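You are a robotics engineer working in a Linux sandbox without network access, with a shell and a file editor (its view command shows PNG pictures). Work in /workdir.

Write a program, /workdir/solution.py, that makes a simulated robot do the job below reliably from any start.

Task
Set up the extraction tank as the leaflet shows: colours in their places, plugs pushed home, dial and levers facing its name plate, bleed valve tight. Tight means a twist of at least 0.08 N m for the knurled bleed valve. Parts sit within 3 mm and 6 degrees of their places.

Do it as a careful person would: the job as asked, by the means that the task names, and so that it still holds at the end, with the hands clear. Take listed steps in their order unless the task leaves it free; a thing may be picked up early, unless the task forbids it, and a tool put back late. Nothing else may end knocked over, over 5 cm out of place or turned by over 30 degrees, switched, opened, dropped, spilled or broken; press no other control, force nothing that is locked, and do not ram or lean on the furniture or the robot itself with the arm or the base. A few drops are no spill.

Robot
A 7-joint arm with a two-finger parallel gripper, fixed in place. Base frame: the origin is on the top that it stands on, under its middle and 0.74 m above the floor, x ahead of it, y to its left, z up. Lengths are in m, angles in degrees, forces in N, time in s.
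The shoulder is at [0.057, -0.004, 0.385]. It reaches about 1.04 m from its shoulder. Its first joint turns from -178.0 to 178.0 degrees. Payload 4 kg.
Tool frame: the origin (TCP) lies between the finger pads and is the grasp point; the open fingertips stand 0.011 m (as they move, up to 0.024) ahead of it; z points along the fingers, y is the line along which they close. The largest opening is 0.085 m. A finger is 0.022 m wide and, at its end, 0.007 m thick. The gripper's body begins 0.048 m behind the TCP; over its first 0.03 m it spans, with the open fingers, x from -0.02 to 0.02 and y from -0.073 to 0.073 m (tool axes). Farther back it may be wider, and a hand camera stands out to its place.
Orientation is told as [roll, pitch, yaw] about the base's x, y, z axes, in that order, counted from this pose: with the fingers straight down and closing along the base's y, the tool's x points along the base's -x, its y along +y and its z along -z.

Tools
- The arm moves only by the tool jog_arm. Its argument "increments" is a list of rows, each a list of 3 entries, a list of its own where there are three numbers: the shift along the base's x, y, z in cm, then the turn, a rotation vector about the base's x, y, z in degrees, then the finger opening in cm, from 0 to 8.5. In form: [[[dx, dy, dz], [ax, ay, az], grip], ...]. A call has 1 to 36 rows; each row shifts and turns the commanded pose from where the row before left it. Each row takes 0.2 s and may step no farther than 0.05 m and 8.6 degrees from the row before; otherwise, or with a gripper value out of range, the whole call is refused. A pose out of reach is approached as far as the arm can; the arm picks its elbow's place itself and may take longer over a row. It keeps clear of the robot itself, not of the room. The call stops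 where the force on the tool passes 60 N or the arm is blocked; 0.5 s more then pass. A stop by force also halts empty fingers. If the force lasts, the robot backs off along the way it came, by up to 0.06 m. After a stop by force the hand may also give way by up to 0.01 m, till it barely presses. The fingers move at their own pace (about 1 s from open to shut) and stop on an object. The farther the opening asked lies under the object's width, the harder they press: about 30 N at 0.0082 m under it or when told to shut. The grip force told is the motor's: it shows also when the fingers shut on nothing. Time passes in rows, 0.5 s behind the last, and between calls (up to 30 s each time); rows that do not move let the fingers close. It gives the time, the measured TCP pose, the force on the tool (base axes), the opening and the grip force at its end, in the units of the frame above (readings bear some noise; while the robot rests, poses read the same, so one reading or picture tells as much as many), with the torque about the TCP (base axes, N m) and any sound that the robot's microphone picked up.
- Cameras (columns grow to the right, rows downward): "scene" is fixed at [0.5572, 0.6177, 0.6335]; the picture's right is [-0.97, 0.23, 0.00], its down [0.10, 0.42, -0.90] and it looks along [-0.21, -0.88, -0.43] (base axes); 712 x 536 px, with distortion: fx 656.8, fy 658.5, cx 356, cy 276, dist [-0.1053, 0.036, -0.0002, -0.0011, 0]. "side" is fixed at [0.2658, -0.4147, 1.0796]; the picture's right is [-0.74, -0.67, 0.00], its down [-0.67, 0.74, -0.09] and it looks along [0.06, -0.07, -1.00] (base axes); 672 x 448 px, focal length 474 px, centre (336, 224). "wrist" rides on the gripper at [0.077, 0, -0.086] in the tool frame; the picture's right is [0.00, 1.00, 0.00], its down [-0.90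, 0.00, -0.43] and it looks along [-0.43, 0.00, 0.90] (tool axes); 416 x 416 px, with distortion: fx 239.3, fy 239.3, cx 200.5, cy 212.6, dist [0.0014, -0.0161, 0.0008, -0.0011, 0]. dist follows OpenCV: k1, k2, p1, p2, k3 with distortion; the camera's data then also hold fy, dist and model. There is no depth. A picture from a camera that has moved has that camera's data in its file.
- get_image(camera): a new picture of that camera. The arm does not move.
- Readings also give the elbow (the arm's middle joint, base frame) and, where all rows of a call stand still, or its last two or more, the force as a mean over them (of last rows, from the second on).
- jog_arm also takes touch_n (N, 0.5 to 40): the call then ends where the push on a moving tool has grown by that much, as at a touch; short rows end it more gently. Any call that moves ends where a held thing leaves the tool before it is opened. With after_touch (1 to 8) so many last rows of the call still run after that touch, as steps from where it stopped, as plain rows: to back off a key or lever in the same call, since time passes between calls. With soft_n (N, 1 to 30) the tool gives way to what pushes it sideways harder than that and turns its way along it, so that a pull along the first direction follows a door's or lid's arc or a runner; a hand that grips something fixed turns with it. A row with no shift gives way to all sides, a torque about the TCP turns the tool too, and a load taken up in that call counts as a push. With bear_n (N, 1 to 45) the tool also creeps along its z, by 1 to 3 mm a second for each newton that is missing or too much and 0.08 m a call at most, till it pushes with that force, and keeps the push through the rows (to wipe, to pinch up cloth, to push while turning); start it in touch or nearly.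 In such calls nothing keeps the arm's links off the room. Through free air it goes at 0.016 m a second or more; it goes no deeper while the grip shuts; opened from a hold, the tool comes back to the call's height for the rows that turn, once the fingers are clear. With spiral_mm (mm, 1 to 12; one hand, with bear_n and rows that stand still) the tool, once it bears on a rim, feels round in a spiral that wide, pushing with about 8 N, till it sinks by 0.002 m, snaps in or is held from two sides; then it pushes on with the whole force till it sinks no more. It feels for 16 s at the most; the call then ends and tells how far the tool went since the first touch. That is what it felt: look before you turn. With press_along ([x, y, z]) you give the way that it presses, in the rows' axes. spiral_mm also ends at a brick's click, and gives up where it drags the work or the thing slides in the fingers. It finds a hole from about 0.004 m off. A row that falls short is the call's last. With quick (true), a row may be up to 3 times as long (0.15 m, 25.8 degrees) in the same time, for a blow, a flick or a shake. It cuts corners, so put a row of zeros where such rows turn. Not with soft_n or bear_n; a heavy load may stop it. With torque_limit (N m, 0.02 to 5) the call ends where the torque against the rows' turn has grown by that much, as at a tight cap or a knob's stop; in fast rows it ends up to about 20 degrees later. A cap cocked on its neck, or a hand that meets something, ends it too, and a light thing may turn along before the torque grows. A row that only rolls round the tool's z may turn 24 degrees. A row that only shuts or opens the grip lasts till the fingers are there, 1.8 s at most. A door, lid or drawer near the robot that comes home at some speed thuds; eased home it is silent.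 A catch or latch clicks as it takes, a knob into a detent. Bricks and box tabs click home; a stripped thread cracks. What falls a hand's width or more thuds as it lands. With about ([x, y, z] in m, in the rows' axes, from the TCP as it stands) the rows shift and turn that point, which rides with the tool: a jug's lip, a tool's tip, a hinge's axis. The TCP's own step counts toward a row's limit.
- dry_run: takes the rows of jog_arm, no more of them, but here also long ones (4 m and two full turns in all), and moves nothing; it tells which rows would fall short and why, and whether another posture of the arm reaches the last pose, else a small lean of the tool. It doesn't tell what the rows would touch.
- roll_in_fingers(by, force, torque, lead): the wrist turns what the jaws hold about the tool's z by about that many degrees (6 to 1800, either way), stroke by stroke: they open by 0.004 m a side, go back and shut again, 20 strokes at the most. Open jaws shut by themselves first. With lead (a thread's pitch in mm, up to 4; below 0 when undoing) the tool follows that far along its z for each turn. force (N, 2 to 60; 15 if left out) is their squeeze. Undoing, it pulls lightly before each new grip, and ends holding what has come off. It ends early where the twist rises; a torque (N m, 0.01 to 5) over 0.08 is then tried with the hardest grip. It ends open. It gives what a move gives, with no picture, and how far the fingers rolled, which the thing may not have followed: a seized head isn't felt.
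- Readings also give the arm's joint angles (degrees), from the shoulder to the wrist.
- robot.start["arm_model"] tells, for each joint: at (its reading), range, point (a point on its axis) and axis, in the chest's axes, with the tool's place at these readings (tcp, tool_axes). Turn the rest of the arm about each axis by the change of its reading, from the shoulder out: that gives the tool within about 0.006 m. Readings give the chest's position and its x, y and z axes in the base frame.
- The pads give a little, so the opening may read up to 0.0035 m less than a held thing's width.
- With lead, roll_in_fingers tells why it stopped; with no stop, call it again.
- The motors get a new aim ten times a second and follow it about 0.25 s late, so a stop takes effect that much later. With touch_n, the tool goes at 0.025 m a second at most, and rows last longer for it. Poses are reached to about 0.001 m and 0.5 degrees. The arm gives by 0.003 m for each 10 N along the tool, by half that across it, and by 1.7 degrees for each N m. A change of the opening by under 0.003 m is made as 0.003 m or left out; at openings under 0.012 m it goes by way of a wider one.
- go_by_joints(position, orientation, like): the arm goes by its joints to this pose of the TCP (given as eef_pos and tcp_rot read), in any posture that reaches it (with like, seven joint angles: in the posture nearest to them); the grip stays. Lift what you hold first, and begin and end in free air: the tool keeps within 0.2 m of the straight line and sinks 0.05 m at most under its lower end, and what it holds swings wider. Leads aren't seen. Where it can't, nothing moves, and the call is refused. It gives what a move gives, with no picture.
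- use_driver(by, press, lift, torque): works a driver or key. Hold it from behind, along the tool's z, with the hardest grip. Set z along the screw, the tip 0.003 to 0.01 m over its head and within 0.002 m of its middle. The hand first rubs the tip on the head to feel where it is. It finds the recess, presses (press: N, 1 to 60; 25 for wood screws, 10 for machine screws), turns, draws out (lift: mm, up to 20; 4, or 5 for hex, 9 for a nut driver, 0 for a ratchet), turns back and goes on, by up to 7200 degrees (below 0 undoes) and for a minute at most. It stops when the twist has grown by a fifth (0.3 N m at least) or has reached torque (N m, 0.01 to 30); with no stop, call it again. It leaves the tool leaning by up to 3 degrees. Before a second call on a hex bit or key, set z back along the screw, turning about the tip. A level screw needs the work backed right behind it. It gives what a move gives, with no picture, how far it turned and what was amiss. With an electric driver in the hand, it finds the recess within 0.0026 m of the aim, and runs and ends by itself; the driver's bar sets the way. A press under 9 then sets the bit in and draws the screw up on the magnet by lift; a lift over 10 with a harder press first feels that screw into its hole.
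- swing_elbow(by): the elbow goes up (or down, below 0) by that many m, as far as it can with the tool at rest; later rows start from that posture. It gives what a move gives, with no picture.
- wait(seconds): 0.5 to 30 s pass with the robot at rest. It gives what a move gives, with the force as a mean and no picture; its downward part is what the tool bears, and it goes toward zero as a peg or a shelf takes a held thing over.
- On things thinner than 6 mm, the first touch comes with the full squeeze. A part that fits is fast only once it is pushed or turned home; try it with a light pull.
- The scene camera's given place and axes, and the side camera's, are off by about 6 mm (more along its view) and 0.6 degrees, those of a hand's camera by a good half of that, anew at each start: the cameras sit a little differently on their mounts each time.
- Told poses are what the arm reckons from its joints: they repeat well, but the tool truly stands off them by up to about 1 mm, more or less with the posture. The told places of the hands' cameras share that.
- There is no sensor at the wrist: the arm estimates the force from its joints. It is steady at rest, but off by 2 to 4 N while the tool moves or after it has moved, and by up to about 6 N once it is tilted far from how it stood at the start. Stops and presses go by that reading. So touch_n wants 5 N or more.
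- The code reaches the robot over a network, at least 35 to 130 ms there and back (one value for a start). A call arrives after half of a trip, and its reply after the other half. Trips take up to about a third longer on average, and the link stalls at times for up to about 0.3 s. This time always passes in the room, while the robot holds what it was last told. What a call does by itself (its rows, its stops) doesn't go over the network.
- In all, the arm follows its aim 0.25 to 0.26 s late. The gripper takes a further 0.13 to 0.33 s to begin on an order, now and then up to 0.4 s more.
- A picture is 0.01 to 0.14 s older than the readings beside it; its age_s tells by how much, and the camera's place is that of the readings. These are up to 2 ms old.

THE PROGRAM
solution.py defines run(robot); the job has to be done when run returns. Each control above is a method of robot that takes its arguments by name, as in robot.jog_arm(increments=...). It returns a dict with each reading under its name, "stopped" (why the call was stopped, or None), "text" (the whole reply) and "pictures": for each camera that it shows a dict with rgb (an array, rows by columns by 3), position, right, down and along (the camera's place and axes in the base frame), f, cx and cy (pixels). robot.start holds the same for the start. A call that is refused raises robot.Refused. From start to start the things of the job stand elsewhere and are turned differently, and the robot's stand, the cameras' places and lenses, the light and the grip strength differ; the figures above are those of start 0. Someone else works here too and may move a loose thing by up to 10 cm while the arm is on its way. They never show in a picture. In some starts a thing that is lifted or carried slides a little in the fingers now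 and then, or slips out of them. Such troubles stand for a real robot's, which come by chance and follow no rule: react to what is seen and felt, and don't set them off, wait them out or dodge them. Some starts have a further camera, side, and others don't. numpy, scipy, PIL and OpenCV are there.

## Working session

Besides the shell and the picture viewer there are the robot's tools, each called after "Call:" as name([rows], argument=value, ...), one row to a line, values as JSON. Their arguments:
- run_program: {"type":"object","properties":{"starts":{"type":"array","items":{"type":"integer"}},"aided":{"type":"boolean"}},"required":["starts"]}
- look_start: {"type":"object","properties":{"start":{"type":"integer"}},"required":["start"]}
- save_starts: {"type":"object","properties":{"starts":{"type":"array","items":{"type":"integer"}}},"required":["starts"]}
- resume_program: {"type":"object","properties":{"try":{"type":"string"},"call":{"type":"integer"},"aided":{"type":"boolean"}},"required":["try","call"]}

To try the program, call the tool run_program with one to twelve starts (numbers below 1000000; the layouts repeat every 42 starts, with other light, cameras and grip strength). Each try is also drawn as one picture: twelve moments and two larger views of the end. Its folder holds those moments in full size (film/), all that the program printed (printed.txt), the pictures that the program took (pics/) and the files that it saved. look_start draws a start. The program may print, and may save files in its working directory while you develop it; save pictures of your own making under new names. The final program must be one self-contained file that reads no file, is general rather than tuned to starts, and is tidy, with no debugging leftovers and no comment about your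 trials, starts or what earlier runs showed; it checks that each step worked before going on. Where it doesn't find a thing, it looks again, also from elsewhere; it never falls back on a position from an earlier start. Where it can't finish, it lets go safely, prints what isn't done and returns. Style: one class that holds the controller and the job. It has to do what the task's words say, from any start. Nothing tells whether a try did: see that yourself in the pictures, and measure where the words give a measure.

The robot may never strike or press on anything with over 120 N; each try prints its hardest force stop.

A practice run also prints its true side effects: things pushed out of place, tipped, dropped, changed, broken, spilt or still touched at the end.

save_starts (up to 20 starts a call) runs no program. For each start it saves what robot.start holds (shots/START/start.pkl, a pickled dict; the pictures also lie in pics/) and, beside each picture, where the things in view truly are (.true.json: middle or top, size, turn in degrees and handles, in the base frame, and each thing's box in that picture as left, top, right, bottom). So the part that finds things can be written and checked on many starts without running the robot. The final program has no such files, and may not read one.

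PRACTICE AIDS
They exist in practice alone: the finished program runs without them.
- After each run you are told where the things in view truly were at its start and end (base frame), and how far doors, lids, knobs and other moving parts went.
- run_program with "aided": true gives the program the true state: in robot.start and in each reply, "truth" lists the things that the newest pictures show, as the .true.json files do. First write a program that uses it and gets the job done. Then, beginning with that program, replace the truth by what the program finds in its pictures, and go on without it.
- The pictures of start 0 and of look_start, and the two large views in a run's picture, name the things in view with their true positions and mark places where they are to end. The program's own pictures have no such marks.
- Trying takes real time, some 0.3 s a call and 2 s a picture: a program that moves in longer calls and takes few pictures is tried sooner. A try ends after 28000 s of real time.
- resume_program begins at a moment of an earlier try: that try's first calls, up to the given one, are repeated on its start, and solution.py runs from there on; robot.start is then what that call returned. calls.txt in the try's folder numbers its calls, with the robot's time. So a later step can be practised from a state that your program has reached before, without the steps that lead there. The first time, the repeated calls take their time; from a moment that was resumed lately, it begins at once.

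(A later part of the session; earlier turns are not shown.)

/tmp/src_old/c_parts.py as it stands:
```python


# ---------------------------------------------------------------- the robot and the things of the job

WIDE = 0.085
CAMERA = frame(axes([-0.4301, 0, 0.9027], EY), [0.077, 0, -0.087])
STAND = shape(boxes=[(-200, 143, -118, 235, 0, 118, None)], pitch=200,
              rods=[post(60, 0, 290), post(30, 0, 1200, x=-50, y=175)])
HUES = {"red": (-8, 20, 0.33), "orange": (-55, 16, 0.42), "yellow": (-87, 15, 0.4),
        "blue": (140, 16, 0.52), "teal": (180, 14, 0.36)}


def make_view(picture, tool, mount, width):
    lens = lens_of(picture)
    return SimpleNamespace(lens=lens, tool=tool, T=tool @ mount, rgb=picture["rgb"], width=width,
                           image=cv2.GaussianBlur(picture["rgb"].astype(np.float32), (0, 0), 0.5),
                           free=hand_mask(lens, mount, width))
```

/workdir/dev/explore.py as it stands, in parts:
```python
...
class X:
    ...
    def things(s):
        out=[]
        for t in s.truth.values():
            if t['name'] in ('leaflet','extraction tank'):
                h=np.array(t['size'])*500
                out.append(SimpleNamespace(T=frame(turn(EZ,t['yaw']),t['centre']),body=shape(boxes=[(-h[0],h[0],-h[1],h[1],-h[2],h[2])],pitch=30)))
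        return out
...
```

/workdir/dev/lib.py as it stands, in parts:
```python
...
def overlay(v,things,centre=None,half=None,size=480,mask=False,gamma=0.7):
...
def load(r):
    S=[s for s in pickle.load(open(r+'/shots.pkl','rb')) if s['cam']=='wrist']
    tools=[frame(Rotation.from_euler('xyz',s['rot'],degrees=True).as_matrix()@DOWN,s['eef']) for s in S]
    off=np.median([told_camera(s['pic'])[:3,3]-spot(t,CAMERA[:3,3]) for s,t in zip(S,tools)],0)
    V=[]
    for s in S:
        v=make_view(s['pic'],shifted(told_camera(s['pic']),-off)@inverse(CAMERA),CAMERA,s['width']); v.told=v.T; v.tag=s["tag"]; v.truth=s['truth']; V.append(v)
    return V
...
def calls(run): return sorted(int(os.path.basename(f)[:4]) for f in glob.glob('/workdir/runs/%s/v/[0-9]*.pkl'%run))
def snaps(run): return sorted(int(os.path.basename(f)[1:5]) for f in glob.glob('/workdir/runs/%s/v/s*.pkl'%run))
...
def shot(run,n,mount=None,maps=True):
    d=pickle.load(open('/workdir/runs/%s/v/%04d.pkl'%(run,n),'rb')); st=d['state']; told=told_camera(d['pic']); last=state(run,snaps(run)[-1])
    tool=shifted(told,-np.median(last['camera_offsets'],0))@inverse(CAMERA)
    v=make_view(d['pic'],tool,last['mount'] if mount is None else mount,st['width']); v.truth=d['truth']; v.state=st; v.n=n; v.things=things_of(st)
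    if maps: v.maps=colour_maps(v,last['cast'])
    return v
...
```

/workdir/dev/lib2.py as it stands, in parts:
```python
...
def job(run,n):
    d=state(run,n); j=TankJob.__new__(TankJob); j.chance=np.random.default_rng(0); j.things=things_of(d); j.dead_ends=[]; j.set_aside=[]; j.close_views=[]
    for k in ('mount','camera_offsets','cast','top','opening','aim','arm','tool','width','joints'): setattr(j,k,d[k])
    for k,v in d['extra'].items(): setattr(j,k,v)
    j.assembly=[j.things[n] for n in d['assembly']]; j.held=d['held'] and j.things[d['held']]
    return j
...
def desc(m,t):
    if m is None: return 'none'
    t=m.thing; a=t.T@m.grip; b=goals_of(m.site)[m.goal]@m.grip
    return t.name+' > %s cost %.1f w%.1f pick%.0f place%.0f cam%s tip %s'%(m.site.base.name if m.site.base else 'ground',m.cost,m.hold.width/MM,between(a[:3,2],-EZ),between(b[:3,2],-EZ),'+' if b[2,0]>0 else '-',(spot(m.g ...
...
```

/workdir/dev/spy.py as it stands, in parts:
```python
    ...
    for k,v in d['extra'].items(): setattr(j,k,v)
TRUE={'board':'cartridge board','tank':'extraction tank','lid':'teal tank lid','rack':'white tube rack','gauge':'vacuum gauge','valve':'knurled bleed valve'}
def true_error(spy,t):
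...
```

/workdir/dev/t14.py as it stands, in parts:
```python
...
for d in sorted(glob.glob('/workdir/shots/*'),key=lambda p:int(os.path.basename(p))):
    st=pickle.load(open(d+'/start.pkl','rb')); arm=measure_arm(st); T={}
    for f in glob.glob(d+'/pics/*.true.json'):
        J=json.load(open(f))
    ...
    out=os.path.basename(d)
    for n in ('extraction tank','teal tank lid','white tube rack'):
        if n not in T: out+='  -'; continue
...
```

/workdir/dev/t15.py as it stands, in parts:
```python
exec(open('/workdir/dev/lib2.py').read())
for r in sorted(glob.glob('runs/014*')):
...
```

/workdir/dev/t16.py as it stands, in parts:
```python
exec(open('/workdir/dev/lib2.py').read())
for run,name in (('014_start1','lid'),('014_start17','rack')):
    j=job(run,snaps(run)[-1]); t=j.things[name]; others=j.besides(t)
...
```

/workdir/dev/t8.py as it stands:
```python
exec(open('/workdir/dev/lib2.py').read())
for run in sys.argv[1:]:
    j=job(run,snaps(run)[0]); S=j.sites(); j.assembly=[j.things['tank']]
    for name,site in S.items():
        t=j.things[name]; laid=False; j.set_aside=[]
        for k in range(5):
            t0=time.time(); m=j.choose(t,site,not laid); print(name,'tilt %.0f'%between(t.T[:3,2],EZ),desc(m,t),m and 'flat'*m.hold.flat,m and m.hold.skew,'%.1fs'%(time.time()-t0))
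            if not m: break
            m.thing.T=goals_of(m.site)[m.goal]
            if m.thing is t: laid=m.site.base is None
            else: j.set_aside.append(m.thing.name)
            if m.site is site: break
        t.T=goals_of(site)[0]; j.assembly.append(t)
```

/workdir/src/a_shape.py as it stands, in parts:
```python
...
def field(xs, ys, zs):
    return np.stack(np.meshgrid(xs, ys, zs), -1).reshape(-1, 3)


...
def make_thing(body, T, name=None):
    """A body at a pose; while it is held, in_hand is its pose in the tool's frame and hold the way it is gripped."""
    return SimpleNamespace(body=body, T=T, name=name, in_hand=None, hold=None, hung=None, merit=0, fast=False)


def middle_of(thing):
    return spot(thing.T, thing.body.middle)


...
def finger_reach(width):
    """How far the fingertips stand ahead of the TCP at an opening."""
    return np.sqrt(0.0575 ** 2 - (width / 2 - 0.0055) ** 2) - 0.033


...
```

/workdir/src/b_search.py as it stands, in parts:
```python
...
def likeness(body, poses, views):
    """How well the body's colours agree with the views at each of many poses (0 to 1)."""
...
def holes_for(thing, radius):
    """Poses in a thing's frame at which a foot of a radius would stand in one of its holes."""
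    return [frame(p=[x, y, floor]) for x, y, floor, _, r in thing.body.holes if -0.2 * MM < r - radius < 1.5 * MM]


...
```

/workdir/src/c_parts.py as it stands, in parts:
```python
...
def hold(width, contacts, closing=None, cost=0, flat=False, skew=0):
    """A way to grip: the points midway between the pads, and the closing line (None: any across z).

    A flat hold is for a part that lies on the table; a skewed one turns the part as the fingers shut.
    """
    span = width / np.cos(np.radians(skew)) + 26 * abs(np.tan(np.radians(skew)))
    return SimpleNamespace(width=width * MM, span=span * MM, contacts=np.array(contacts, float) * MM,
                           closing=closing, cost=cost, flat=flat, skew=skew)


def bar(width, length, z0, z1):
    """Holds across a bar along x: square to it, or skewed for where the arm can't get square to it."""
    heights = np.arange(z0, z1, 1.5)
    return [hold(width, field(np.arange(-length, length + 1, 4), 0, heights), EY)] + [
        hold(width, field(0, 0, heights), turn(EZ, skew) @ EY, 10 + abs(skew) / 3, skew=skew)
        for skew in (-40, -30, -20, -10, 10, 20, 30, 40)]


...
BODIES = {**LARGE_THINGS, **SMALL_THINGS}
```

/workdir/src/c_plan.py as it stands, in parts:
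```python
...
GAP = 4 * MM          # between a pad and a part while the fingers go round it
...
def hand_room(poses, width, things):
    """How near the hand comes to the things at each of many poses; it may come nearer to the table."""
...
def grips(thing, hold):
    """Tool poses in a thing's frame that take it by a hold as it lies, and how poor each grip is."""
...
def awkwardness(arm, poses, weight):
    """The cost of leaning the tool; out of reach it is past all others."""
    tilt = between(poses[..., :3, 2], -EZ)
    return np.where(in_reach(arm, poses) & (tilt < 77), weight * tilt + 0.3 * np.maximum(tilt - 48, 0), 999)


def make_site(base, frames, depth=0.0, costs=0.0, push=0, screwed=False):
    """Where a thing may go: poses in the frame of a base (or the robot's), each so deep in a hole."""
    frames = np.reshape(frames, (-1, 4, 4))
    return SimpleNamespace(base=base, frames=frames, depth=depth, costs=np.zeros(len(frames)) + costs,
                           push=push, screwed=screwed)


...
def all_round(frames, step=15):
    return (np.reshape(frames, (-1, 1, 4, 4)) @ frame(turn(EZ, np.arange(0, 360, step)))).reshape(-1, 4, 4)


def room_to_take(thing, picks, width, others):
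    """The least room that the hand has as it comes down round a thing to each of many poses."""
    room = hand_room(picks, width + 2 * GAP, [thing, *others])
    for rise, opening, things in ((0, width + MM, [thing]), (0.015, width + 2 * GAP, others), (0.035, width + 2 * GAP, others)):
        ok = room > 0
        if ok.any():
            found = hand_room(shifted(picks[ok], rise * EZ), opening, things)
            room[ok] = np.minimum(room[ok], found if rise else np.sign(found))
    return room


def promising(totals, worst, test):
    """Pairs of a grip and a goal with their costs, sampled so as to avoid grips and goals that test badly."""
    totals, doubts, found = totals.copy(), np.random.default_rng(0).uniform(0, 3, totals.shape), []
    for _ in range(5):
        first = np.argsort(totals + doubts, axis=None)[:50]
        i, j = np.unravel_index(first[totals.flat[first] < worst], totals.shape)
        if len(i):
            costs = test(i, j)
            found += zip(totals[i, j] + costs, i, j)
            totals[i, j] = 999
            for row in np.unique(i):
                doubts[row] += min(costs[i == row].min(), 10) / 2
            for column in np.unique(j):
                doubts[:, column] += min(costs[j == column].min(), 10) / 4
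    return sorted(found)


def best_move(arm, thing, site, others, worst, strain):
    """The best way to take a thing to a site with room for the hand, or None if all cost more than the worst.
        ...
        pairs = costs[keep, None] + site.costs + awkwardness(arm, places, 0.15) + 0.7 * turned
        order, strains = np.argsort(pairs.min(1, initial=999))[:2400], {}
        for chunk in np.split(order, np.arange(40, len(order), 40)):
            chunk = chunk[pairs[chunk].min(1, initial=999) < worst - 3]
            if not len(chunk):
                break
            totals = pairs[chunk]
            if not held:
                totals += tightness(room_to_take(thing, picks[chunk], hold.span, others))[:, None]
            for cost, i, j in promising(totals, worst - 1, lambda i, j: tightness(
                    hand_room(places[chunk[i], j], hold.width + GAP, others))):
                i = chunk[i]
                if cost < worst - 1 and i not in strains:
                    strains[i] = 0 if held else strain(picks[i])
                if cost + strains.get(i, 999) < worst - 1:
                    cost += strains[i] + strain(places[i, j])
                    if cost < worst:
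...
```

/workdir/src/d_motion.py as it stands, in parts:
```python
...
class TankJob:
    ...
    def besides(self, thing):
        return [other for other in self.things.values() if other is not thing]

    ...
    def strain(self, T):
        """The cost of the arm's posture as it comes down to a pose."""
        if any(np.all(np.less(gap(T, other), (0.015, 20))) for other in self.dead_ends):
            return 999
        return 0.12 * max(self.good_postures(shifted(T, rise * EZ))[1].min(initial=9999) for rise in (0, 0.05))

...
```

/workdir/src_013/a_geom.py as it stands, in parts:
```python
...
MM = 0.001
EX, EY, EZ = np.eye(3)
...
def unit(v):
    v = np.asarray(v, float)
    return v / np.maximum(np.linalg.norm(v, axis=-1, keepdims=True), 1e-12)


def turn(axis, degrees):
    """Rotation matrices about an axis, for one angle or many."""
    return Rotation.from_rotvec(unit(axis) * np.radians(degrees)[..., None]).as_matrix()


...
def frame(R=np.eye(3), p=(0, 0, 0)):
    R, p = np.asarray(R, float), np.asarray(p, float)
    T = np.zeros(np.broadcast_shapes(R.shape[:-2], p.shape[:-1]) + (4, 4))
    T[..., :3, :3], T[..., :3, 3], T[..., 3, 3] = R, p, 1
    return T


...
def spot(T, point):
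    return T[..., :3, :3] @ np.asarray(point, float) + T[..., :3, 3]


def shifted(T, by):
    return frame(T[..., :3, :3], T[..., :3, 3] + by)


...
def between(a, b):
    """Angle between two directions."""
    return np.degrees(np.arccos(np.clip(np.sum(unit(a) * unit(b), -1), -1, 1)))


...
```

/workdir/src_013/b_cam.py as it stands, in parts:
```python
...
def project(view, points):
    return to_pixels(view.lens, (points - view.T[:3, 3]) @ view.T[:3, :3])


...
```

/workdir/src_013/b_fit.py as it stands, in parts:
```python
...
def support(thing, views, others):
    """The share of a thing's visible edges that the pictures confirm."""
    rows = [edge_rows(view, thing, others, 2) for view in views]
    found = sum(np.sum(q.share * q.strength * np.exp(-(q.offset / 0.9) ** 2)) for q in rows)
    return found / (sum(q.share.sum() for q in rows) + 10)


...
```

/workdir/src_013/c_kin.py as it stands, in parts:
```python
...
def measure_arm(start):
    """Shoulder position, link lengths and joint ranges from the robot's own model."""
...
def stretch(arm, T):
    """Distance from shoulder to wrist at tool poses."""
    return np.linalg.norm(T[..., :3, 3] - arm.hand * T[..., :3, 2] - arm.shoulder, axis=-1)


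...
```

```bash
cd /workdir && cp -r src src_014 && python - <<'E'
import re
p='src/c_parts.py'; s=open(p).read()
s=s.replace("span = width / np.cos(np.radians(skew)) + 26 * abs(np.tan(np.radians(skew)))","span = width / np.cos(np.radians(skew)) + 40 * abs(np.tan(np.radians(skew)))")
open(p,'w').write(s)
p='src/c_plan.py'; s=open(p).read()
a=s.index("def room_to_take"); b=s.index("def promising")
s=s[:a]+'''def room_to_take(thing, hold, poses, others):
    """The least room that the hand has as it comes down round a thing to each of many poses in the thing's frame."""
    picks, opening = thing.T @ poses, hold.span + 2 * GAP
    room = hand_room(picks, opening, [thing, *others])
    for rise in (0, 0.015, 0.035):
        ok = room > 0
        if ok.any() and rise:
            room[ok] = np.minimum(room[ok], hand_room(shifted(picks[ok], rise * EZ), opening, others))
        elif ok.any():
            shut = thing.T @ frame(turn(EZ, -hold.skew)) @ poses[ok]
            room[ok] = np.minimum(room[ok], np.sign(hand_room(shut, hold.width + MM, [thing])))
    return room


'''+s[b:]
s=s.replace("room_to_take(thing, picks[chunk], hold.span, others)","room_to_take(thing, hold, poses[chunk], others)")
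open(p,'w').write(s)
E
cat > dev/t17.py <<'E'
exec(open('/workdir/dev/lib2.py').read())
import json
j=job('014_start1',snaps('014_start1')[-1])
for k in (map(int,sys.argv[1:]) if sys.argv[1:] else range(42)):
    d='/workdir/shots/%d'%k
    st=pickle.load(open(d+'/start.pkl','rb')); j.arm=measure_arm(st); T={}
    for f in glob.glob(d+'/pics/*.true.json'):
        J=json.load(open(f))
        for t in (J if isinstance(J,list) else J['things']): T.setdefault(t['name'],t)
    j.things={'stand':j.things['stand']}; j.held=None
    for n,m,z in (('tank','extraction tank',0),('lid','teal tank lid',.006),('rack','white tube rack',.006)):
        j.things[n]=make_thing(BODIES[n],frame(turn(EZ,float(T[m]['yaw'])),[*T[m]['centre'][:2],z]),n)
    out=str(k)
    for n in ('rack','lid'):
        t=j.things[n]; p=unit(t.T[:3,3]*[1,1,0]); p=turn(EZ,30.)@p*0.55
        t0=time.time(); m=best_move(j.arm,t,make_site(None,all_round(frame(p=p+0.01*EZ),20)),j.besides(t),80,j.strain)
        out+=' | '+desc(m,t).replace('> ground ','')+(' skew %d'%m.hold.skew if m and m.hold.skew else '')
    print(out,flush=True)
E
OMP_NUM_THREADS=1 python dev/t17.py | sed 's/place[0-9]* //g; s/w[0-9.]* //g; s/tip \[[^]]*\]//g'
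```

```text
0 | rack cost 6.0 pick15 cam+  | lid cost 11.4 pick15 cam+ 
1 | rack cost 12.7 pick40 cam-  | lid cost 45.3 pick30 cam-  ske-40
2 | rack cost 12.1 pick35 cam+  | lid cost 7.7 pick15 cam+ 
3 | rack cost 12.7 pick35 cam-  | lid cost 7.8 pick15 cam+ 
4 | rack cost 33.6 pick45 cam-  ske-10 | lid cost 11.3 pick20 cam+ 
5 | rack cost 17.5 pick50 cam-  | lid cost 12.7 pick20 cam+ 
6 | rack cost 11.0 pick30 cam+  | lid cost 16.5 pick25 cam+ 
7 | rack cost 8.9 pick25 cam-  | lid cost 9.6 pick15 cam+ 
8 | rack cost 11.5 pick35 cam-  | lid cost 11.4 pick20 cam+ 
9 | rack cost 16.5 pick50 cam-  | lid cost 11.3 pick20 cam+ 
10 | rack cost 8.6 pick25 cam-  | lid cost 6.4 pick10 cam+ 
11 | rack cost 13.5 pick40 cam-  | lid cost 6.5 pick15 cam+ 
12 | rack cost 10.1 pick30 cam-  | lid cost 7.7 pick15 cam+ 
13 | rack cost 21.9 pick50 cam-  | lid cost 11.4 pick20 cam+ 
14 | rack cost 25.6 pick25 cam-  ske-20 | lid cost 6.2 pick10 cam+ 
15 | rack cost 6.1 pick15 cam-  | lid cost 36.2 pick15 cam+  ske-30
16 | rack cost 10.1 pick30 cam-  | lid cost 19.7 pick25 cam- 
17 | rack cost 47.7 pick45 cam-  ske40 | lid cost 17.7 pick25 cam- 
18 | rack cost 10.0 pick30 cam-  | none
19 | rack cost 18.4 pick45 cam+  | lid cost 16.3 pick25 cam- 
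20 | rack cost 7.4 pick20 cam+  | lid cost 6.5 pick15 cam+ 
21 | rack cost 7.5 pick20 cam+  | lid cost 5.3 pick10 cam+ 
22 | rack cost 51.7 pick45 cam-  ske40 | lid cost 5.6 pick10 cam+ 
23 | rack cost 9.3 pick25 cam+  | lid cost 6.5 pick15 cam+ 
24 | rack cost 10.1 pick30 cam+  | lid cost 11.4 pick20 cam+ 
25 | rack cost 11.9 pick35 cam-  | lid cost 11.4 pick20 cam+ 
26 | none | lid cost 12.9 pick20 cam+ 
27 | rack cost 10.2 pick30 cam+  | lid cost 21.2 pick30 cam- 
28 | rack cost 12.5 pick40 cam-  | lid cost 9.5 pick15 cam+ 
29 | rack cost 48.5 pick45 cam-  ske40 | lid cost 7.7 pick15 cam+ 
30 | rack cost 21.8 pick50 cam-  | lid cost 7.7 pick15 cam+ 
31 | rack cost 48.1 pick45 cam-  ske-40 | lid cost 14.5 pick20 cam- 
32 | rack cost 11.7 pick35 cam+  | lid cost 11.6 pick20 cam+ 
33 | rack cost 6.5 pick15 cam+  | lid cost 11.8 pick20 cam+ 
34 | rack cost 33.5 pick25 cam-  ske-40 | lid cost 6.5 pick15 cam+ 
35 | rack cost 10.2 pick30 cam+  | lid cost 17.9 pick25 cam+ 
36 | rack cost 10.3 pick30 cam+  | lid cost 11.4 pick20 cam+ 
37 | rack cost 12.1 pick35 cam-  | lid cost 19.6 pick25 cam+ 
38 | none | lid cost 6.5 pick15 cam- 
39 | rack cost 11.0 pick30 cam-  | lid cost 6.2 pick10 cam+ 
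40 | rack cost 11.3 pick35 cam-  | lid cost 5.3 pick10 cam+ 
41 | rack cost 11.3 pick35 cam+  | lid cost 5.4 pick10 cam+ 
```

```bash
cd /workdir && python - <<'E'
p='src/c_parts.py'; s=open(p).read()
s=s.replace("span = width / np.cos(np.radians(skew)) + 40 * abs(np.tan(np.radians(skew)))","span = min(width / np.cos(np.radians(skew)) + 40 * abs(np.tan(np.radians(skew))), 77)")
s=s.replace("""hold(width, field(0, 0, heights), turn(EZ, skew) @ EY, 10 + abs(skew) / 3, skew=skew)
        for skew in (-40, -30, -20, -10, 10, 20, 30, 40)]""","""hold(width, field(0, 0, heights), turn(EZ, skew) @ EY, 10 + abs(skew) / 3, skew=skew)
        for skew in (-50, -40, -30, -20, -10, 10, 20, 30, 40, 50)]""")
open(p,'w').write(s)
E
OMP_NUM_THREADS=1 python dev/t17.py 1 17 18 22 26 29 31 38 | sed 's/place[0-9]* //g; s/w[0-9][0-9.]* //g'
```

```text
1 | rack cost 12.7 pick40 cam- tip [-8.5  0.  19.1] | lid cost 45.3 pick30 cam- tip [ 0.4 -0.3 22.1] skew -40
17 | rack cost 47.7 pick45 cam- tip [-3.8 -3.2 21.1] skew 40 | lid cost 17.7 pick25 cam- tip [ 7.6  0.  22.1]
18 | rack cost 10.0 pick30 cam- tip [-1.5 -0.  14.4] | none
22 | rack cost 51.7 pick45 cam- tip [-2.7 -2.3 22.5] skew 40 | lid cost 5.6 pick10 cam+ tip [ 0.2  0.  22. ]
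26 | none | lid cost 12.9 pick20 cam+ tip [ 7.7  0.  22.1]
29 | rack cost 48.5 pick45 cam- tip [ 3.8  3.2 21.1] skew 40 | lid cost 7.7 pick15 cam+ tip [ 7.7 -0.  22. ]
31 | rack cost 48.1 pick45 cam- tip [ 3.8 -3.2 21.1] skew -40 | lid cost 14.5 pick20 cam- tip [-15.7  -0.   22.1]
38 | none | lid cost 6.5 pick15 cam- tip [ 0.3 -0.  22. ]
```

```bash
cd /workdir && cat > dev/t16.py <<'E'
exec(open('/workdir/dev/lib2.py').read())
import json
j=job('014_start1',snaps('014_start1')[-1])
def layout(k):
    d='/workdir/shots/%d'%k
    st=pickle.load(open(d+'/start.pkl','rb')); j.arm=measure_arm(st); T={}
    for f in glob.glob(d+'/pics/*.true.json'):
        J=json.load(open(f))
        for t in (J if isinstance(J,list) else J['things']): T.setdefault(t['name'],t)
    j.things={'stand':j.things['stand']}; j.held=None
    for n,m,z in (('tank','extraction tank',0),('lid','teal tank lid',.006),('rack','white tube rack',.006)):
        j.things[n]=make_thing(BODIES[n],frame(turn(EZ,float(T[m]['yaw'])),[*T[m]['centre'][:2],z]),n)
for k,name in ((18,'lid'),(26,'rack'),(38,'rack')):
    layout(k); t=j.things[name]; others=j.besides(t)
    print(k,t.T[:3,3],j.things['lid' if name=='rack' else 'rack'].T[:3,3])
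    for h in t.body.holds:
        poses,costs=grips(t,h); picks=t.T@poses; aw=awkwardness(j.arm,picks,0.05); ok=aw<900
        if not ok.any(): print(h.skew,'short by %.0f'%((stretch(j.arm,picks).min()-0.727)/MM),end='; '); continue
        picks=picks[ok]
        a=hand_room(picks,h.span+2*GAP,[t]); b=hand_room(picks,h.span+2*GAP,others); c=hand_room(t.T@frame(turn(EZ,-h.skew))@poses[ok],h.width+MM,[t]); k=np.minimum(np.minimum(a,b),c).argmax()
        print('\n',h.skew,ok.sum(),'self %.1f others %.1f shut %.1f'%(a[k]/MM,b[k]/MM,c[k]/MM),'tilt %.0f'%between(picks[k,:3,2],-EZ),'tip',spot(poses[ok][k],[0,0,finger_reach(h.width)])/MM,'cost %.1f'%costs[ok][k],'strain',j.strain(picks[k]))
E
OMP_NUM_THREADS=1 python dev/t16.py
```

```text
18 [ 0.816 -0.471  0.006] [ 0.871 -0.314  0.006]
0 short by 122; 
 -50 40 self 0.4 others 30.0 shut -0.1 tilt 35 tip [ 0.3687 -0.4394 22.1808] cost 40.0 strain 0.2779811307765501

 -40 32 self 2.3 others 30.0 shut -0.8 tilt 40 tip [ 0.4924 -0.4132 22.234 ] cost 36.7 strain 0.4419063389493834

 -30 8 self -0.8 others 26.4 shut -2.5 tilt 55 tip [ 0.7094 -0.4096 22.4264] cost 36.8 strain 0.8791719234611594
-20 short by 40; -10 short by 84; 10 short by 154; 20 short by 164; 30 short by 150; 40 short by 117; 50 short by 76; 26 [ 0.95  -0.26   0.006] [ 0.825 -0.353  0.006]
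0 short by 156; -50 short by 111; -40 short by 153; -30 short by 186; -20 short by 200; -10 short by 189; 10 short by 117; 20 short by 73; 30 short by 30; 
 40 20 self 0.3 others 21.9 shut 0.5 tilt 55 tip [ 1.8825  1.5796 24.2793] cost 41.4 strain 0.904040093669137

 50 82 self -1.5 others 21.6 shut 0.5 tilt 45 tip [ 0.4545  0.5417 25.2929] cost 49.9 strain 0.4521436741634093
38 [ 0.903 -0.262  0.006] [ 0.757 -0.395  0.006]
0 short by 150; 
 -50 110 self -1.2 others 30.0 shut 0.5 tilt 40 tip [ 2.0659 -2.462  22.1698] cost 39.0 strain 0.45582466056795573

 -40 2 self -1.6 others 22.0 shut 0.5 tilt 60 tip [ 0.6634 -0.5567 25.5   ] cost 51.3 strain 0.8577014089547824
-30 short by 43; -20 short by 86; -10 short by 125; 10 short by 155; 20 short by 136; 30 short by 101; 40 short by 58; 50 short by 14; 
```

```bash
cd /workdir && ls runs | tr '\n' ' '; (OMP_NUM_THREADS=1 timeout 570 python dev/t8.py 014_start0 014_start1 014_start2 014_start5 014_start7 014_start9 > /tmp/a.txt &  OMP_NUM_THREADS=1 timeout 570 python dev/t8.py 014_start13 014_start17 014_start21 014_start24 014_start27 014_start34 > /tmp/b.txt; wait); cat /tmp/a.txt /tmp/b.txt | awk '{c=0; for(i=1;i<=NF;i++) if($i=="cost") c=$(i+1); if(c>36 || /none/ || /^rack tilt 0 rack > tank/) print}' | cut -c1-140; wc -l /tmp/a.txt /tmp/b.txt
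```

```text
002_start1 005_start13 006_start20 007_start21 008_start41 009_start0 009_start22 010_start12 010_start16 010_start2 010_start23 010_start24 010_start29 010_start30 010_start33 010_start7 010_start9 011_start0 011_start21 012_start2 012_start27 013_start2 013_start27 014_start0 014_start1 014_start13 014_start17 014_start2 014_start21 014_start24 014_start27 014_start34 014_start5 014_start7 014_start9 015_start34 stopcock 2 tilt 90 yellow cartridge > board cost 40.1 w18.6 pick15 place72 cam+ tip [ 0.6 -3.8 31.2]  0 6.4s
rack tilt 0 rack > tank cost 10.9 w32.0 pick0 place0 cam+ tip [-4.  -0.  23.5]  0 0.9s
lid tilt 1 lid > ground cost 46.5 w26.0 pick30 place30 cam- tip [ 0.4 -0.3 22.1]  -40 0.5s
gauge tilt 93 gauge > board cost 40.4 w41.4 pick46 place48 cam- tip [ 0.2  0.4 38.5]  0 0.5s
stopcock 2 tilt 90 stopcock 2 > board cost 41.3 w26.4 pick17 place75 cam+ tip [-3.1 -5.9 20.5]  0 0.6s
yellow cartridge tilt 88 none None None 6.8s
rack tilt 0 rack > tank cost 10.5 w32.0 pick0 place0 cam+ tip [-4.  -0.  23.5]  0 1.9s
stopcock 1 tilt 90 stopcock 1 > ground cost 39.4 w26.4 pick1 place1 cam+ tip [-2.  -5.8 17.5]  0 1.6s
rack tilt 0 rack > tank cost 11.0 w32.0 pick0 place0 cam- tip [-4.  -0.  23.5]  0 3.4s
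gauge tilt 97 none None None 1.3s
stopcock 2 tilt 90 stopcock 2 > board cost 39.1 w26.4 pick16 place75 cam+ tip [-3.4 -5.9 20.5]  0 1.2s
rack tilt 0 rack > tank cost 10.2 w32.0 pick0 place0 cam+ tip [ 4.   0.  23.5]  0 2.8s
stopcock 1 tilt 102 stopcock 1 > board cost 37.4 w14.9 pick33 place72 cam+ tip [-1.6 -1.8 24. ]  0 1.2s
rack tilt 0 rack > ground cost 48.3 w32.0 pick45 place45 cam- tip [-3.8 -3.2 21.1]  40 1.2s
rack tilt 0 rack > tank cost 10.3 w32.0 pick0 place0 cam+ tip [ 4.   0.  23.5]  0 2.8s
stopcock 1 tilt 87 stopcock 1 > board cost 38.8 w14.9 pick33 place56 cam- tip [ 0.6 -0.3 24.5]  0 1.8s
stopcock 3 tilt 90 stopcock 3 > board cost 41.1 w26.0 pick15 place75 cam+ tip [-2.6 -6.6 20.2] flat 0 1.1s
rack tilt 0 rack > tank cost 10.6 w32.0 pick0 place0 cam- tip [ 4.  -0.  23.5]  0 3.3s
stopcock 2 tilt 103 stopcock 2 > ground cost 43.7 w14.9 pick15 place28 cam- tip [ 0.8  0.3 17. ]  0 2.6s
rack tilt 0 rack > tank cost 11.1 w32.0 pick0 place0 cam- tip [-4.   0.  23.5]  0 2.1s
yellow tube tilt 88 yellow tube > board cost 37.2 w18.0 pick21 place73 cam+ tip [ 1.1 -1.6 37.9]  0 2.0s
stopcock 3 tilt 67 stopcock 3 > board cost 40.9 w14.9 pick14 place67 cam+ tip [-3.1 -1.9 27.9]  0 1.9s
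rack tilt 0 rack > tank cost 10.1 w32.0 pick0 place0 cam+ tip [ 4.   0.  23.5]  0 1.2s
rack tilt 0 rack > tank cost 10.0 w32.0 pick0 place0 cam- tip [-4.  -0.  23.5]  0 4.7s
   78 /tmp/a.txt
  122 /tmp/b.txt
  200 totalTraceback (most recent call last):
  File "/workdir/dev/t8.py", line 5, in <module>
    t=j.things[name]; laid=False; j.set_aside=[]
      ~~~~~~~~^^^^^^
KeyError: 'yellow cartridge'
```

```bash
cd /workdir && cat > dev/t18.py <<'E'
exec(open('/workdir/dev/lib2.py').read())
ims=[]
for run,name in (('014_start1','yellow cartridge'),('014_start5','gauge'),('014_start7','yellow cartridge')):
    j=job(run,snaps(run)[0]); C=calls(run)
    V=[shot(run,n) for n in C[3:9]]
    c=middle_of(j.things[name]) if name in j.things else middle_of(j.things['board'])
    print(run,c,list(j.things))
    V.sort(key=lambda v:np.linalg.norm(project(v,c[None])[0]-[208,170]))
    for v in V[:2]: ims.append(overlay(v,[t for t in j.things.values() if t.body.small],c,70 if name in j.things else 200,420))
cv2.imwrite('viz/a.png',np.vstack([np.hstack(ims[0::2]),np.hstack(ims[1::2])]))
E
OMP_NUM_THREADS=1 python dev/t18.py; grep -n "yellow cart" runs/014_start7/log.txt | head
```

```text
014_start1 [0.438  0.0957 0.0098] ['stand', 'leaflet', 'board', 'wall', 'tank', 'lid', 'rack', 'red cartridge', 'yellow cartridge', 'blue cartridge', 'gauge', 'valve', 'red tube', 'yellow tube', 'blue tube', 'stopcock 1', 'stopcock 2', 'stopcock 3']
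014_start5 [0.6282 0.0653 0.0162] ['stand', 'leaflet', 'board', 'wall', 'tank', 'lid', 'rack', 'red cartridge', 'blue cartridge', 'gauge', 'valve', 'red tube', 'yellow tube', 'blue tube', 'stopcock 1', 'stopcock 2', 'stopcock 3']
014_start7 [0.4153 0.0649 0.0098] ['stand', 'leaflet', 'board', 'wall', 'tank', 'lid', 'rack', 'red cartridge', 'yellow cartridge', 'blue cartridge', 'gauge', 'valve', 'red tube', 'yellow tube', 'blue tube', 'stopcock 1', 'stopcock 2', 'stopcock 3']
9:  search 19 yellow cartridge 6 True 0.99 err [-0.7  0.9 -0.2] tilt 88/88 yaw 143.6/-5.0
```

View /workdir/viz/a.png

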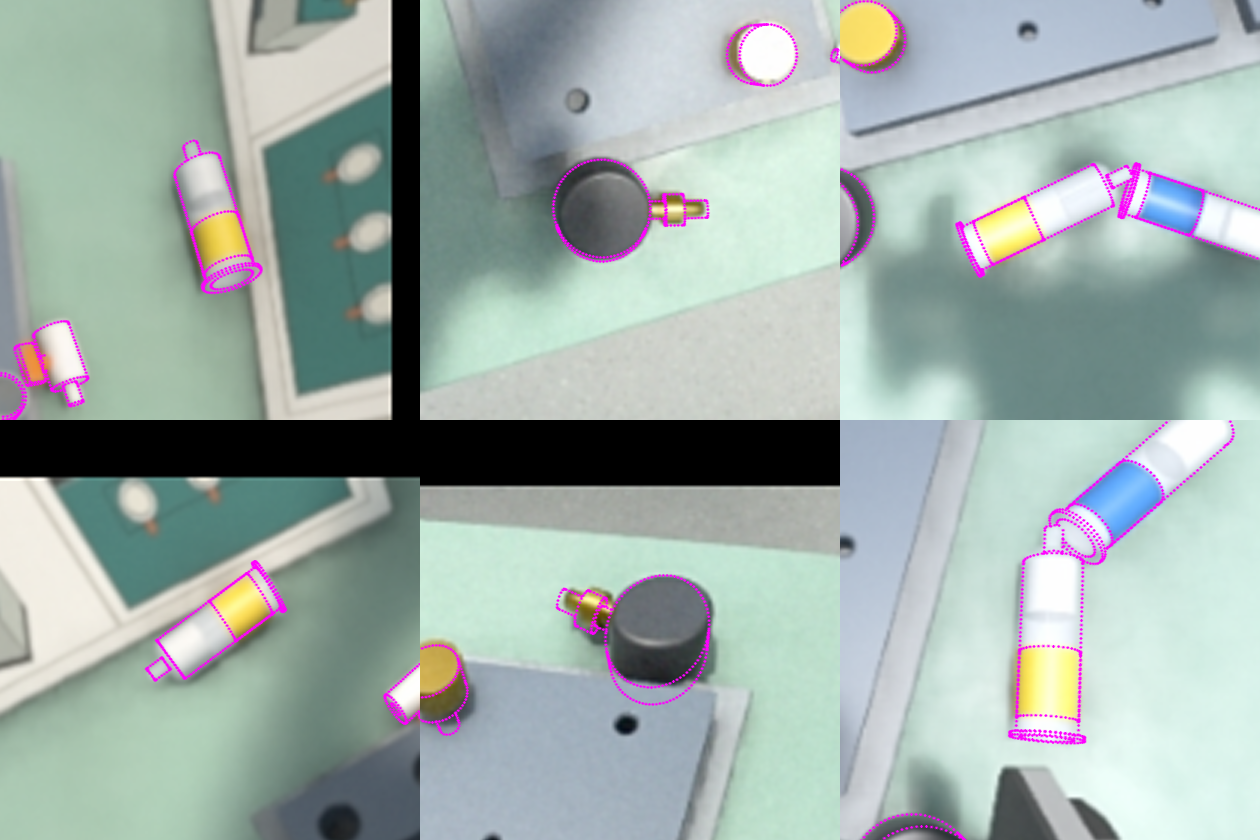

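```bash
cd /workdir && cat > dev/t19.py <<'E'
exec(open('/workdir/dev/lib2.py').read())
import json
for k in range(42):
    d='/workdir/shots/%d'%k; T=[]
    for f in glob.glob(d+'/pics/*.true.json'):
        J=json.load(open(f))
        for t in (J if isinstance(J,list) else J['things']):
            if not any(t['name']==o['name'] and np.linalg.norm(np.subtract(t['centre'],o['centre']))<0.003 for o in T): T.append(t)
    b=[t for t in T if t['name']=='cartridge board'][0]
    S=[t for t in T if any(w in t['name'] for w in ('sorbent','tube','gauge','valve','stopc')) and 'rack' not in t['name']]
    far=[(t['name'],np.round(t['centre'],2).tolist(),round(float(np.linalg.norm(np.subtract(t['centre'],b['centre']))),2)) for t in S if np.linalg.norm(np.subtract(t['centre'],b['centre']))>0.22]
    if far or len(S)!=11: print(k,len(S),far)
E
python dev/t19.py; grep -n "search.*yellow cart" runs/014_start5/log.txt | head -5; cat runs/014_start5/printed.txt | tail -5
```

```text
9:  search 20 yellow cartridge 6 False  
19:  search 26 yellow cartridge 9 False  
20:  search 32 yellow cartridge 12 False  
    r=f(j,*a,**k)
  File "solution.py", line 1547, in hunt
    raise Stuck(f"can't find the {name}")
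<run_path>.Stuck: can't find the tank
Traceback (most recent call last):
  File "/workdir/dev/t19.py", line 9, in <module>
    b=[t for t in T if t['name']=='cartridge board'][0]
      ~~~~~~~~~~~~~~~~~~~~~~~~~~~~~~~~~~~~~~~~~~~~~~^^^
IndexError: list index out of range
```

```bash
cd /workdir && sed -i "s/^    b=\[t for t in T if t\['name'\]=='cartridge board'\]\[0\]/    b=([t for t in T if t['name']=='cartridge board']+[t for t in T if 'valve' in t['name']]+T)[0]/" dev/t19.py && python dev/t19.py | cut -c1-200; python - <<'E'
exec(open('/workdir/dev/lib2.py').read())
run='014_start5'
for n in calls(run)[:14]:
    v=shot(run,n,maps=False)
    print(n,[ (t['centre'],t['tilt']) for t in v.truth if 'yellow sorb' in t['name']])
print(job(run,snaps(run)[0]).things['board'].T[:3,3])
E
```

```text
2 11 [('red collection tube', [0.37, 0.21, 0.02], 0.25), ('yellow collection tube', [0.21, 0.21, 0.02], 0.24)]
4 11 [('yellow collection tube', [0.36, -0.07, 0.01], 0.24), ('red sorbent cartridge', [0.32, -0.05, 0.01], 0.25), ('yellow sorbent cartridge', [0.42, -0.1, 0.01], 0.23)]
6 11 [('red collection tube', [0.41, -0.19, 0.01], 0.25), ('vacuum gauge', [0.35, -0.11, 0.01], 0.22), ('red sorbent cartridge', [0.31, -0.07, 0.01], 0.23)]
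9 11 [('white stopcock', [0.26, 0.17, 0.01], 0.23), ('blue sorbent cartridge', [0.42, 0.15, 0.01], 0.26)]
13 11 [('red collection tube', [0.45, -0.15, 0.02], 0.25)]
14 11 [('red sorbent cartridge', [0.3, -0.06, 0.01], 0.22), ('white stopcock', [0.35, -0.11, 0.01], 0.23)]
19 11 [('red collection tube', [0.37, 0.26, 0.02], 0.25), ('blue collection tube', [0.31, 0.27, 0.02], 0.22), ('vacuum gauge', [0.22, 0.26, 0.01], 0.24)]
21 11 [('yellow collection tube', [0.26, -0.11, 0.01], 0.24), ('white stopcock', [0.33, -0.15, 0.01], 0.22), ('yellow sorbent cartridge', [0.22, -0.02, 0.01], 0.23), ('blue sorbent cartridge', [0.34, 
34 11 [('yellow collection tube', [0.24, -0.09, 0.02], 0.24), ('vacuum gauge', [0.3, -0.15, 0.01], 0.24), ('white stopcock', [0.33, -0.18, 0.01], 0.25)]
35 11 [('yellow sorbent cartridge', [0.45, 0.1, 0.01], 0.22)]
36 11 [('red collection tube', [0.28, -0.13, 0.02], 0.24), ('white stopcock', [0.35, -0.18, 0.01], 0.23)]
37 11 [('blue collection tube', [0.14, 0.27, 0.02], 0.23)]
40 11 [('yellow sorbent cartridge', [0.35, -0.21, 0.01], 0.31)]
41 11 [('white stopcock', [0.33, -0.16, 0.01], 0.23)]
3 [([0.528, -0.066, 0.047], 0)]
5 [([0.528, -0.066, 0.047], 0)]
7 [([0.528, -0.066, 0.047], 0)]
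9 [([0.528, -0.066, 0.047], 0)]
11 [([0.528, -0.066, 0.047], 0)]
13 [([0.528, -0.066, 0.047], 0)]
15 [([0.528, -0.066, 0.047], 0)]
18 [([0.528, -0.066, 0.047], 0)]
20 [([0.528, -0.066, 0.047], 0)]
22 [([0.528, -0.066, 0.047], 0)]
24 [([0.528, -0.066, 0.047], 0)]
26 [([0.528, -0.066, 0.047], 0)]
28 [([0.528, -0.066, 0.047], 0)]
30 [([0.528, -0.066, 0.047], 0)]
[ 0.5072 -0.012   0.    ]
```

```bash
cd /workdir && cat > dev/t20.py <<'E'
exec(open('/workdir/dev/lib2.py').read())
run='014_start5'; j=job(run,snaps(run)[0]); C=calls(run)
V=[shot(run,n) for n in C[3:9]]
b=j.things['board']; c=np.array([0.528,-0.066,0.047])
H=[b.T@h for h in holes_for(b,3*MM)]; T=min(H,key=lambda T:np.linalg.norm(T[:2,3]-c[:2])); t=make_thing(BODIES['yellow cartridge'],T)
print(T[:3,3],likeness(t.body,T[None],V),support(t,V,j.besides(None)))
for n,o in j.things.items():
    if o.body.small: print(n,middle_of(o),'%.2f'%o.merit,between(o.T[:3,2],EZ).round())
ims=[overlay(v,[t for t in j.things.values() if t.body.small],c,90,400) for v in V]
cv2.imwrite('viz/a.png',np.vstack([np.hstack(ims[:3]),np.hstack(ims[3:])]))
E
OMP_NUM_THREADS=1 python dev/t20.py
```

```text
[ 0.5227 -0.0672  0.0111] [0.3824] 0.21084767671823926
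red cartridge [ 0.3536 -0.0631  0.0172] 0.83 79.0
blue cartridge [0.4402 0.1045 0.0137] 0.78 80.0
gauge [0.6282 0.0653 0.0162] 0.89 97.0
valve [0.543  0.0761 0.0275] 0.86 6.0
red tube [ 0.4532 -0.0699  0.0348] 0.90 2.0
yellow tube [ 0.4192 -0.0976  0.0292] 0.87 2.0
blue tube [ 0.447  -0.1497  0.0282] 0.80 2.0
stopcock 1 [0.5118 0.1278 0.0127] 0.97 91.0
stopcock 2 [ 0.3781 -0.0092  0.0151] 0.97 90.0
stopcock 3 [0.4088 0.0283 0.0114] 0.97 86.0
```

View /workdir/viz/a.png

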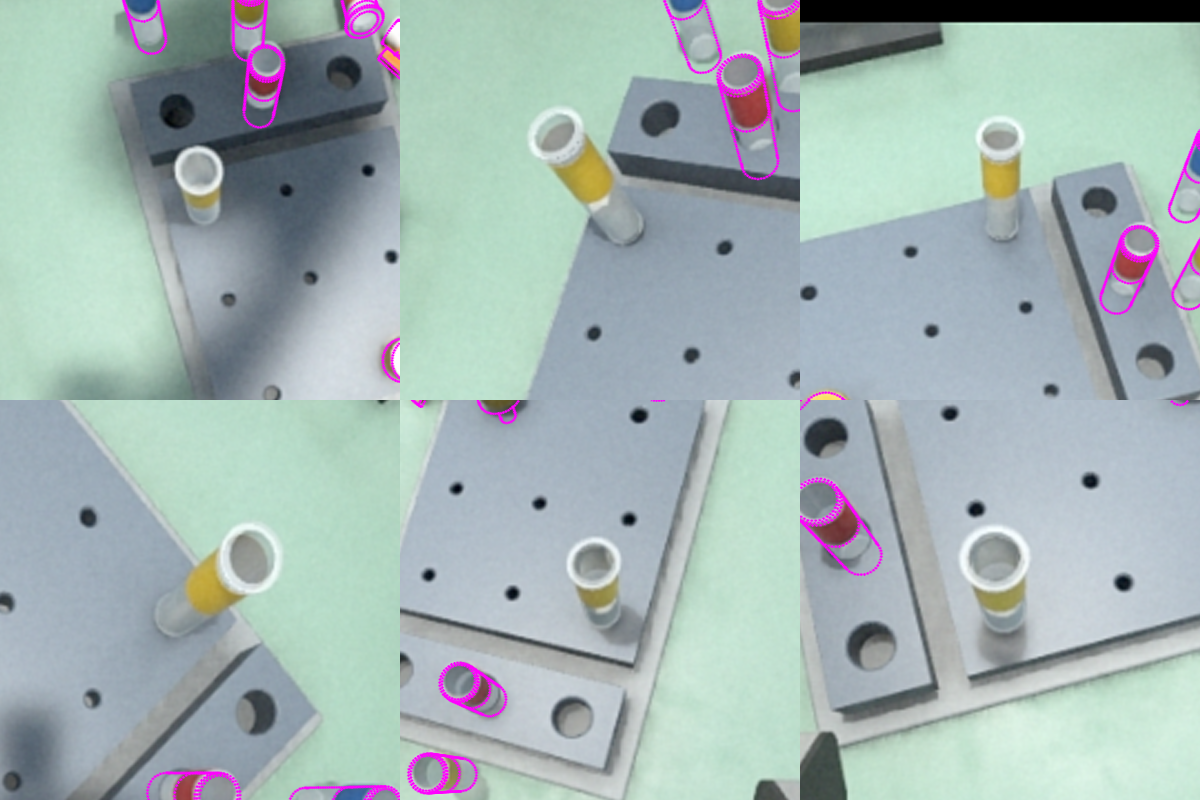

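```bash
cd /workdir && grep -H "mount" runs/014*/log.txt | cut -c1-170; head -22 runs/014_start5/log.txt | cut -c1-150
```

```text
runs/014_start0/log.txt:  mount [-1.   2.2 -3.3] [-0.2, -0.27, -0.4] 6 err [-0.3  0.5 -0.1] tilt 0/0 yaw 90.0/90.0
runs/014_start1/log.txt:  mount [-0.2 -1.5 -5.7] [0.07, -0.1, -0.2] 6 err [ 0.1  0.3 -0. ] tilt 0/0 yaw -179.2/-179.0
runs/014_start13/log.txt:  mount [ 1.8 -3.   3.4] [0.05, -0.05, 0.33] 6 err [ 0.1 -0.2 -0. ] tilt 0/0 yaw 135.1/135.0
runs/014_start17/log.txt:  mount [-2.2 -2.7  3.6] [-0.06, 0.16, -0.09] 6 err [ 0.6 -0.1 -0.1] tilt 0/0 yaw 134.9/135.0
runs/014_start2/log.txt:  mount [ 4.5 -1.4  2.6] [0.14, 0.06, -0.54] 6 err [1.  0.5 0. ] tilt 0/0 yaw 180.0/-180.0
runs/014_start21/log.txt:  mount [-0.1  3.8  0.6] [-0.01, -0.03, -0.04] 6 err [-0.4  0.3 -0.1] tilt 0/0 yaw 135.1/135.0
runs/014_start24/log.txt:  mount [-1.6 -1.2  0.6] [-0.41, 0.33, -0.03] 6 err [-0.3  0.3 -0. ] tilt 0/0 yaw 135.1/135.0
runs/014_start27/log.txt:  mount [ 2.5 -4.8 -3.8] [-0.52, 0.11, 0.09] 6 err [ 0.1  0.1 -0.1] tilt 0/0 yaw 179.9/-180.0
runs/014_start34/log.txt:  mount [-0.4 -1.1  3.9] [0.32, 0.05, 0.18] 6 err [ 0.4  0.2 -0.1] tilt 0/0 yaw 134.8/135.0
runs/014_start5/log.txt:  mount [-2.3  3.9  7.3] [-0.29, -0.0, 0.06] 6 err [-5.8 -2.   0. ] tilt 0/0 yaw 134.9/135.0
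runs/014_start7/log.txt:  mount [ 1.  -1.4 -7.1] [0.0, 0.02, -0.0] 6 err [-0.   0.3 -0. ] tilt 0/0 yaw 134.8/135.0
runs/014_start9/log.txt:  mount [0.6 0.2 2. ] [0.27, 0.13, 0.09] 6 err [ 0.2  0.1 -0. ] tilt 0/0 yaw -180.0/-180.0
    1 1s jog_ [ 0.   0.  48.4]  p [543.3  -3.8 340.3] F [-1.   1.1 -0.6] M [-26.  -9. -12.] w85.3 g0 
  search 7 leaflet 3 True 0.96 
  search 7 board 3 True 0.90 err [-12.4  -0.4  -0. ] tilt 0/0 yaw 133.9/135.0
  mount [-2.3  3.9  7.3] [-0.29, -0.0, 0.06] 6 err [-5.8 -2.   0. ] tilt 0/0 yaw 134.9/135.0
  search 20 tank 3 True 1.21 err [-4.8 -0.2  0. ] tilt 0/0 yaw 44.8/45.0
  search 20 lid 3 True 1.17 err [-1.3 -1.6 -5.3] tilt 0/0 yaw 130.7/131.0
  search 20 rack 3 True 1.30 err [ 0.4 -1.  -7. ] tilt 0/0 yaw 139.5/-40.0
  search 20 red cartridge 6 True 0.83 err [3.6 1.9 5.2] tilt 79/82 yaw 131.3/165.0
  search 20 yellow cartridge 6 False  
  search 20 blue cartridge 6 True 0.78 err [0.2 0.5 3.7] tilt 80/88 yaw 129.2/-45.0
  search 20 gauge 6 True 0.89 err [-2.8 -0.7  3.2] tilt 97/87 yaw 28.7/28.0
  search 20 valve 6 True 0.86 err [-1.  -1.9  3.5] tilt 6/0 yaw -3.9/135.0
  search 20 red tube 6 True 0.90 err [0.2 1.1 3.8] tilt 2/0 yaw 8.5/135.0
  search 20 yellow tube 6 True 0.87 err [1.2 1.4 4.2] tilt 2/0 yaw 6.3/-142.0
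  search 20 blue tube 6 True 0.80 err [1.  2.3 3.2] tilt 2/0 yaw 19.4/59.0
  search 20 stopcock 1 6 True 0.97 err [-0.2 -2.2  5.7] tilt 91/93 yaw -167.6/-172.0
  search 20 stopcock 2 6 True 0.97 err [ 1.1 -0.2  7.1] tilt 90/90 yaw 174.3/170.0
  search 20 stopcock 3 6 True 0.97 err [1.8 0.3 5.4] tilt 86/90 yaw -61.1/-124.0
  search 26 yellow cartridge 9 False  
  search 32 yellow cartridge 12 False  
SNAP 32 locate tank cpu 193
  confirm 36 tank 2 True 1.13 err [-1.8  1.1  0. ] tilt 0/0 yaw 44.7/45.0
```

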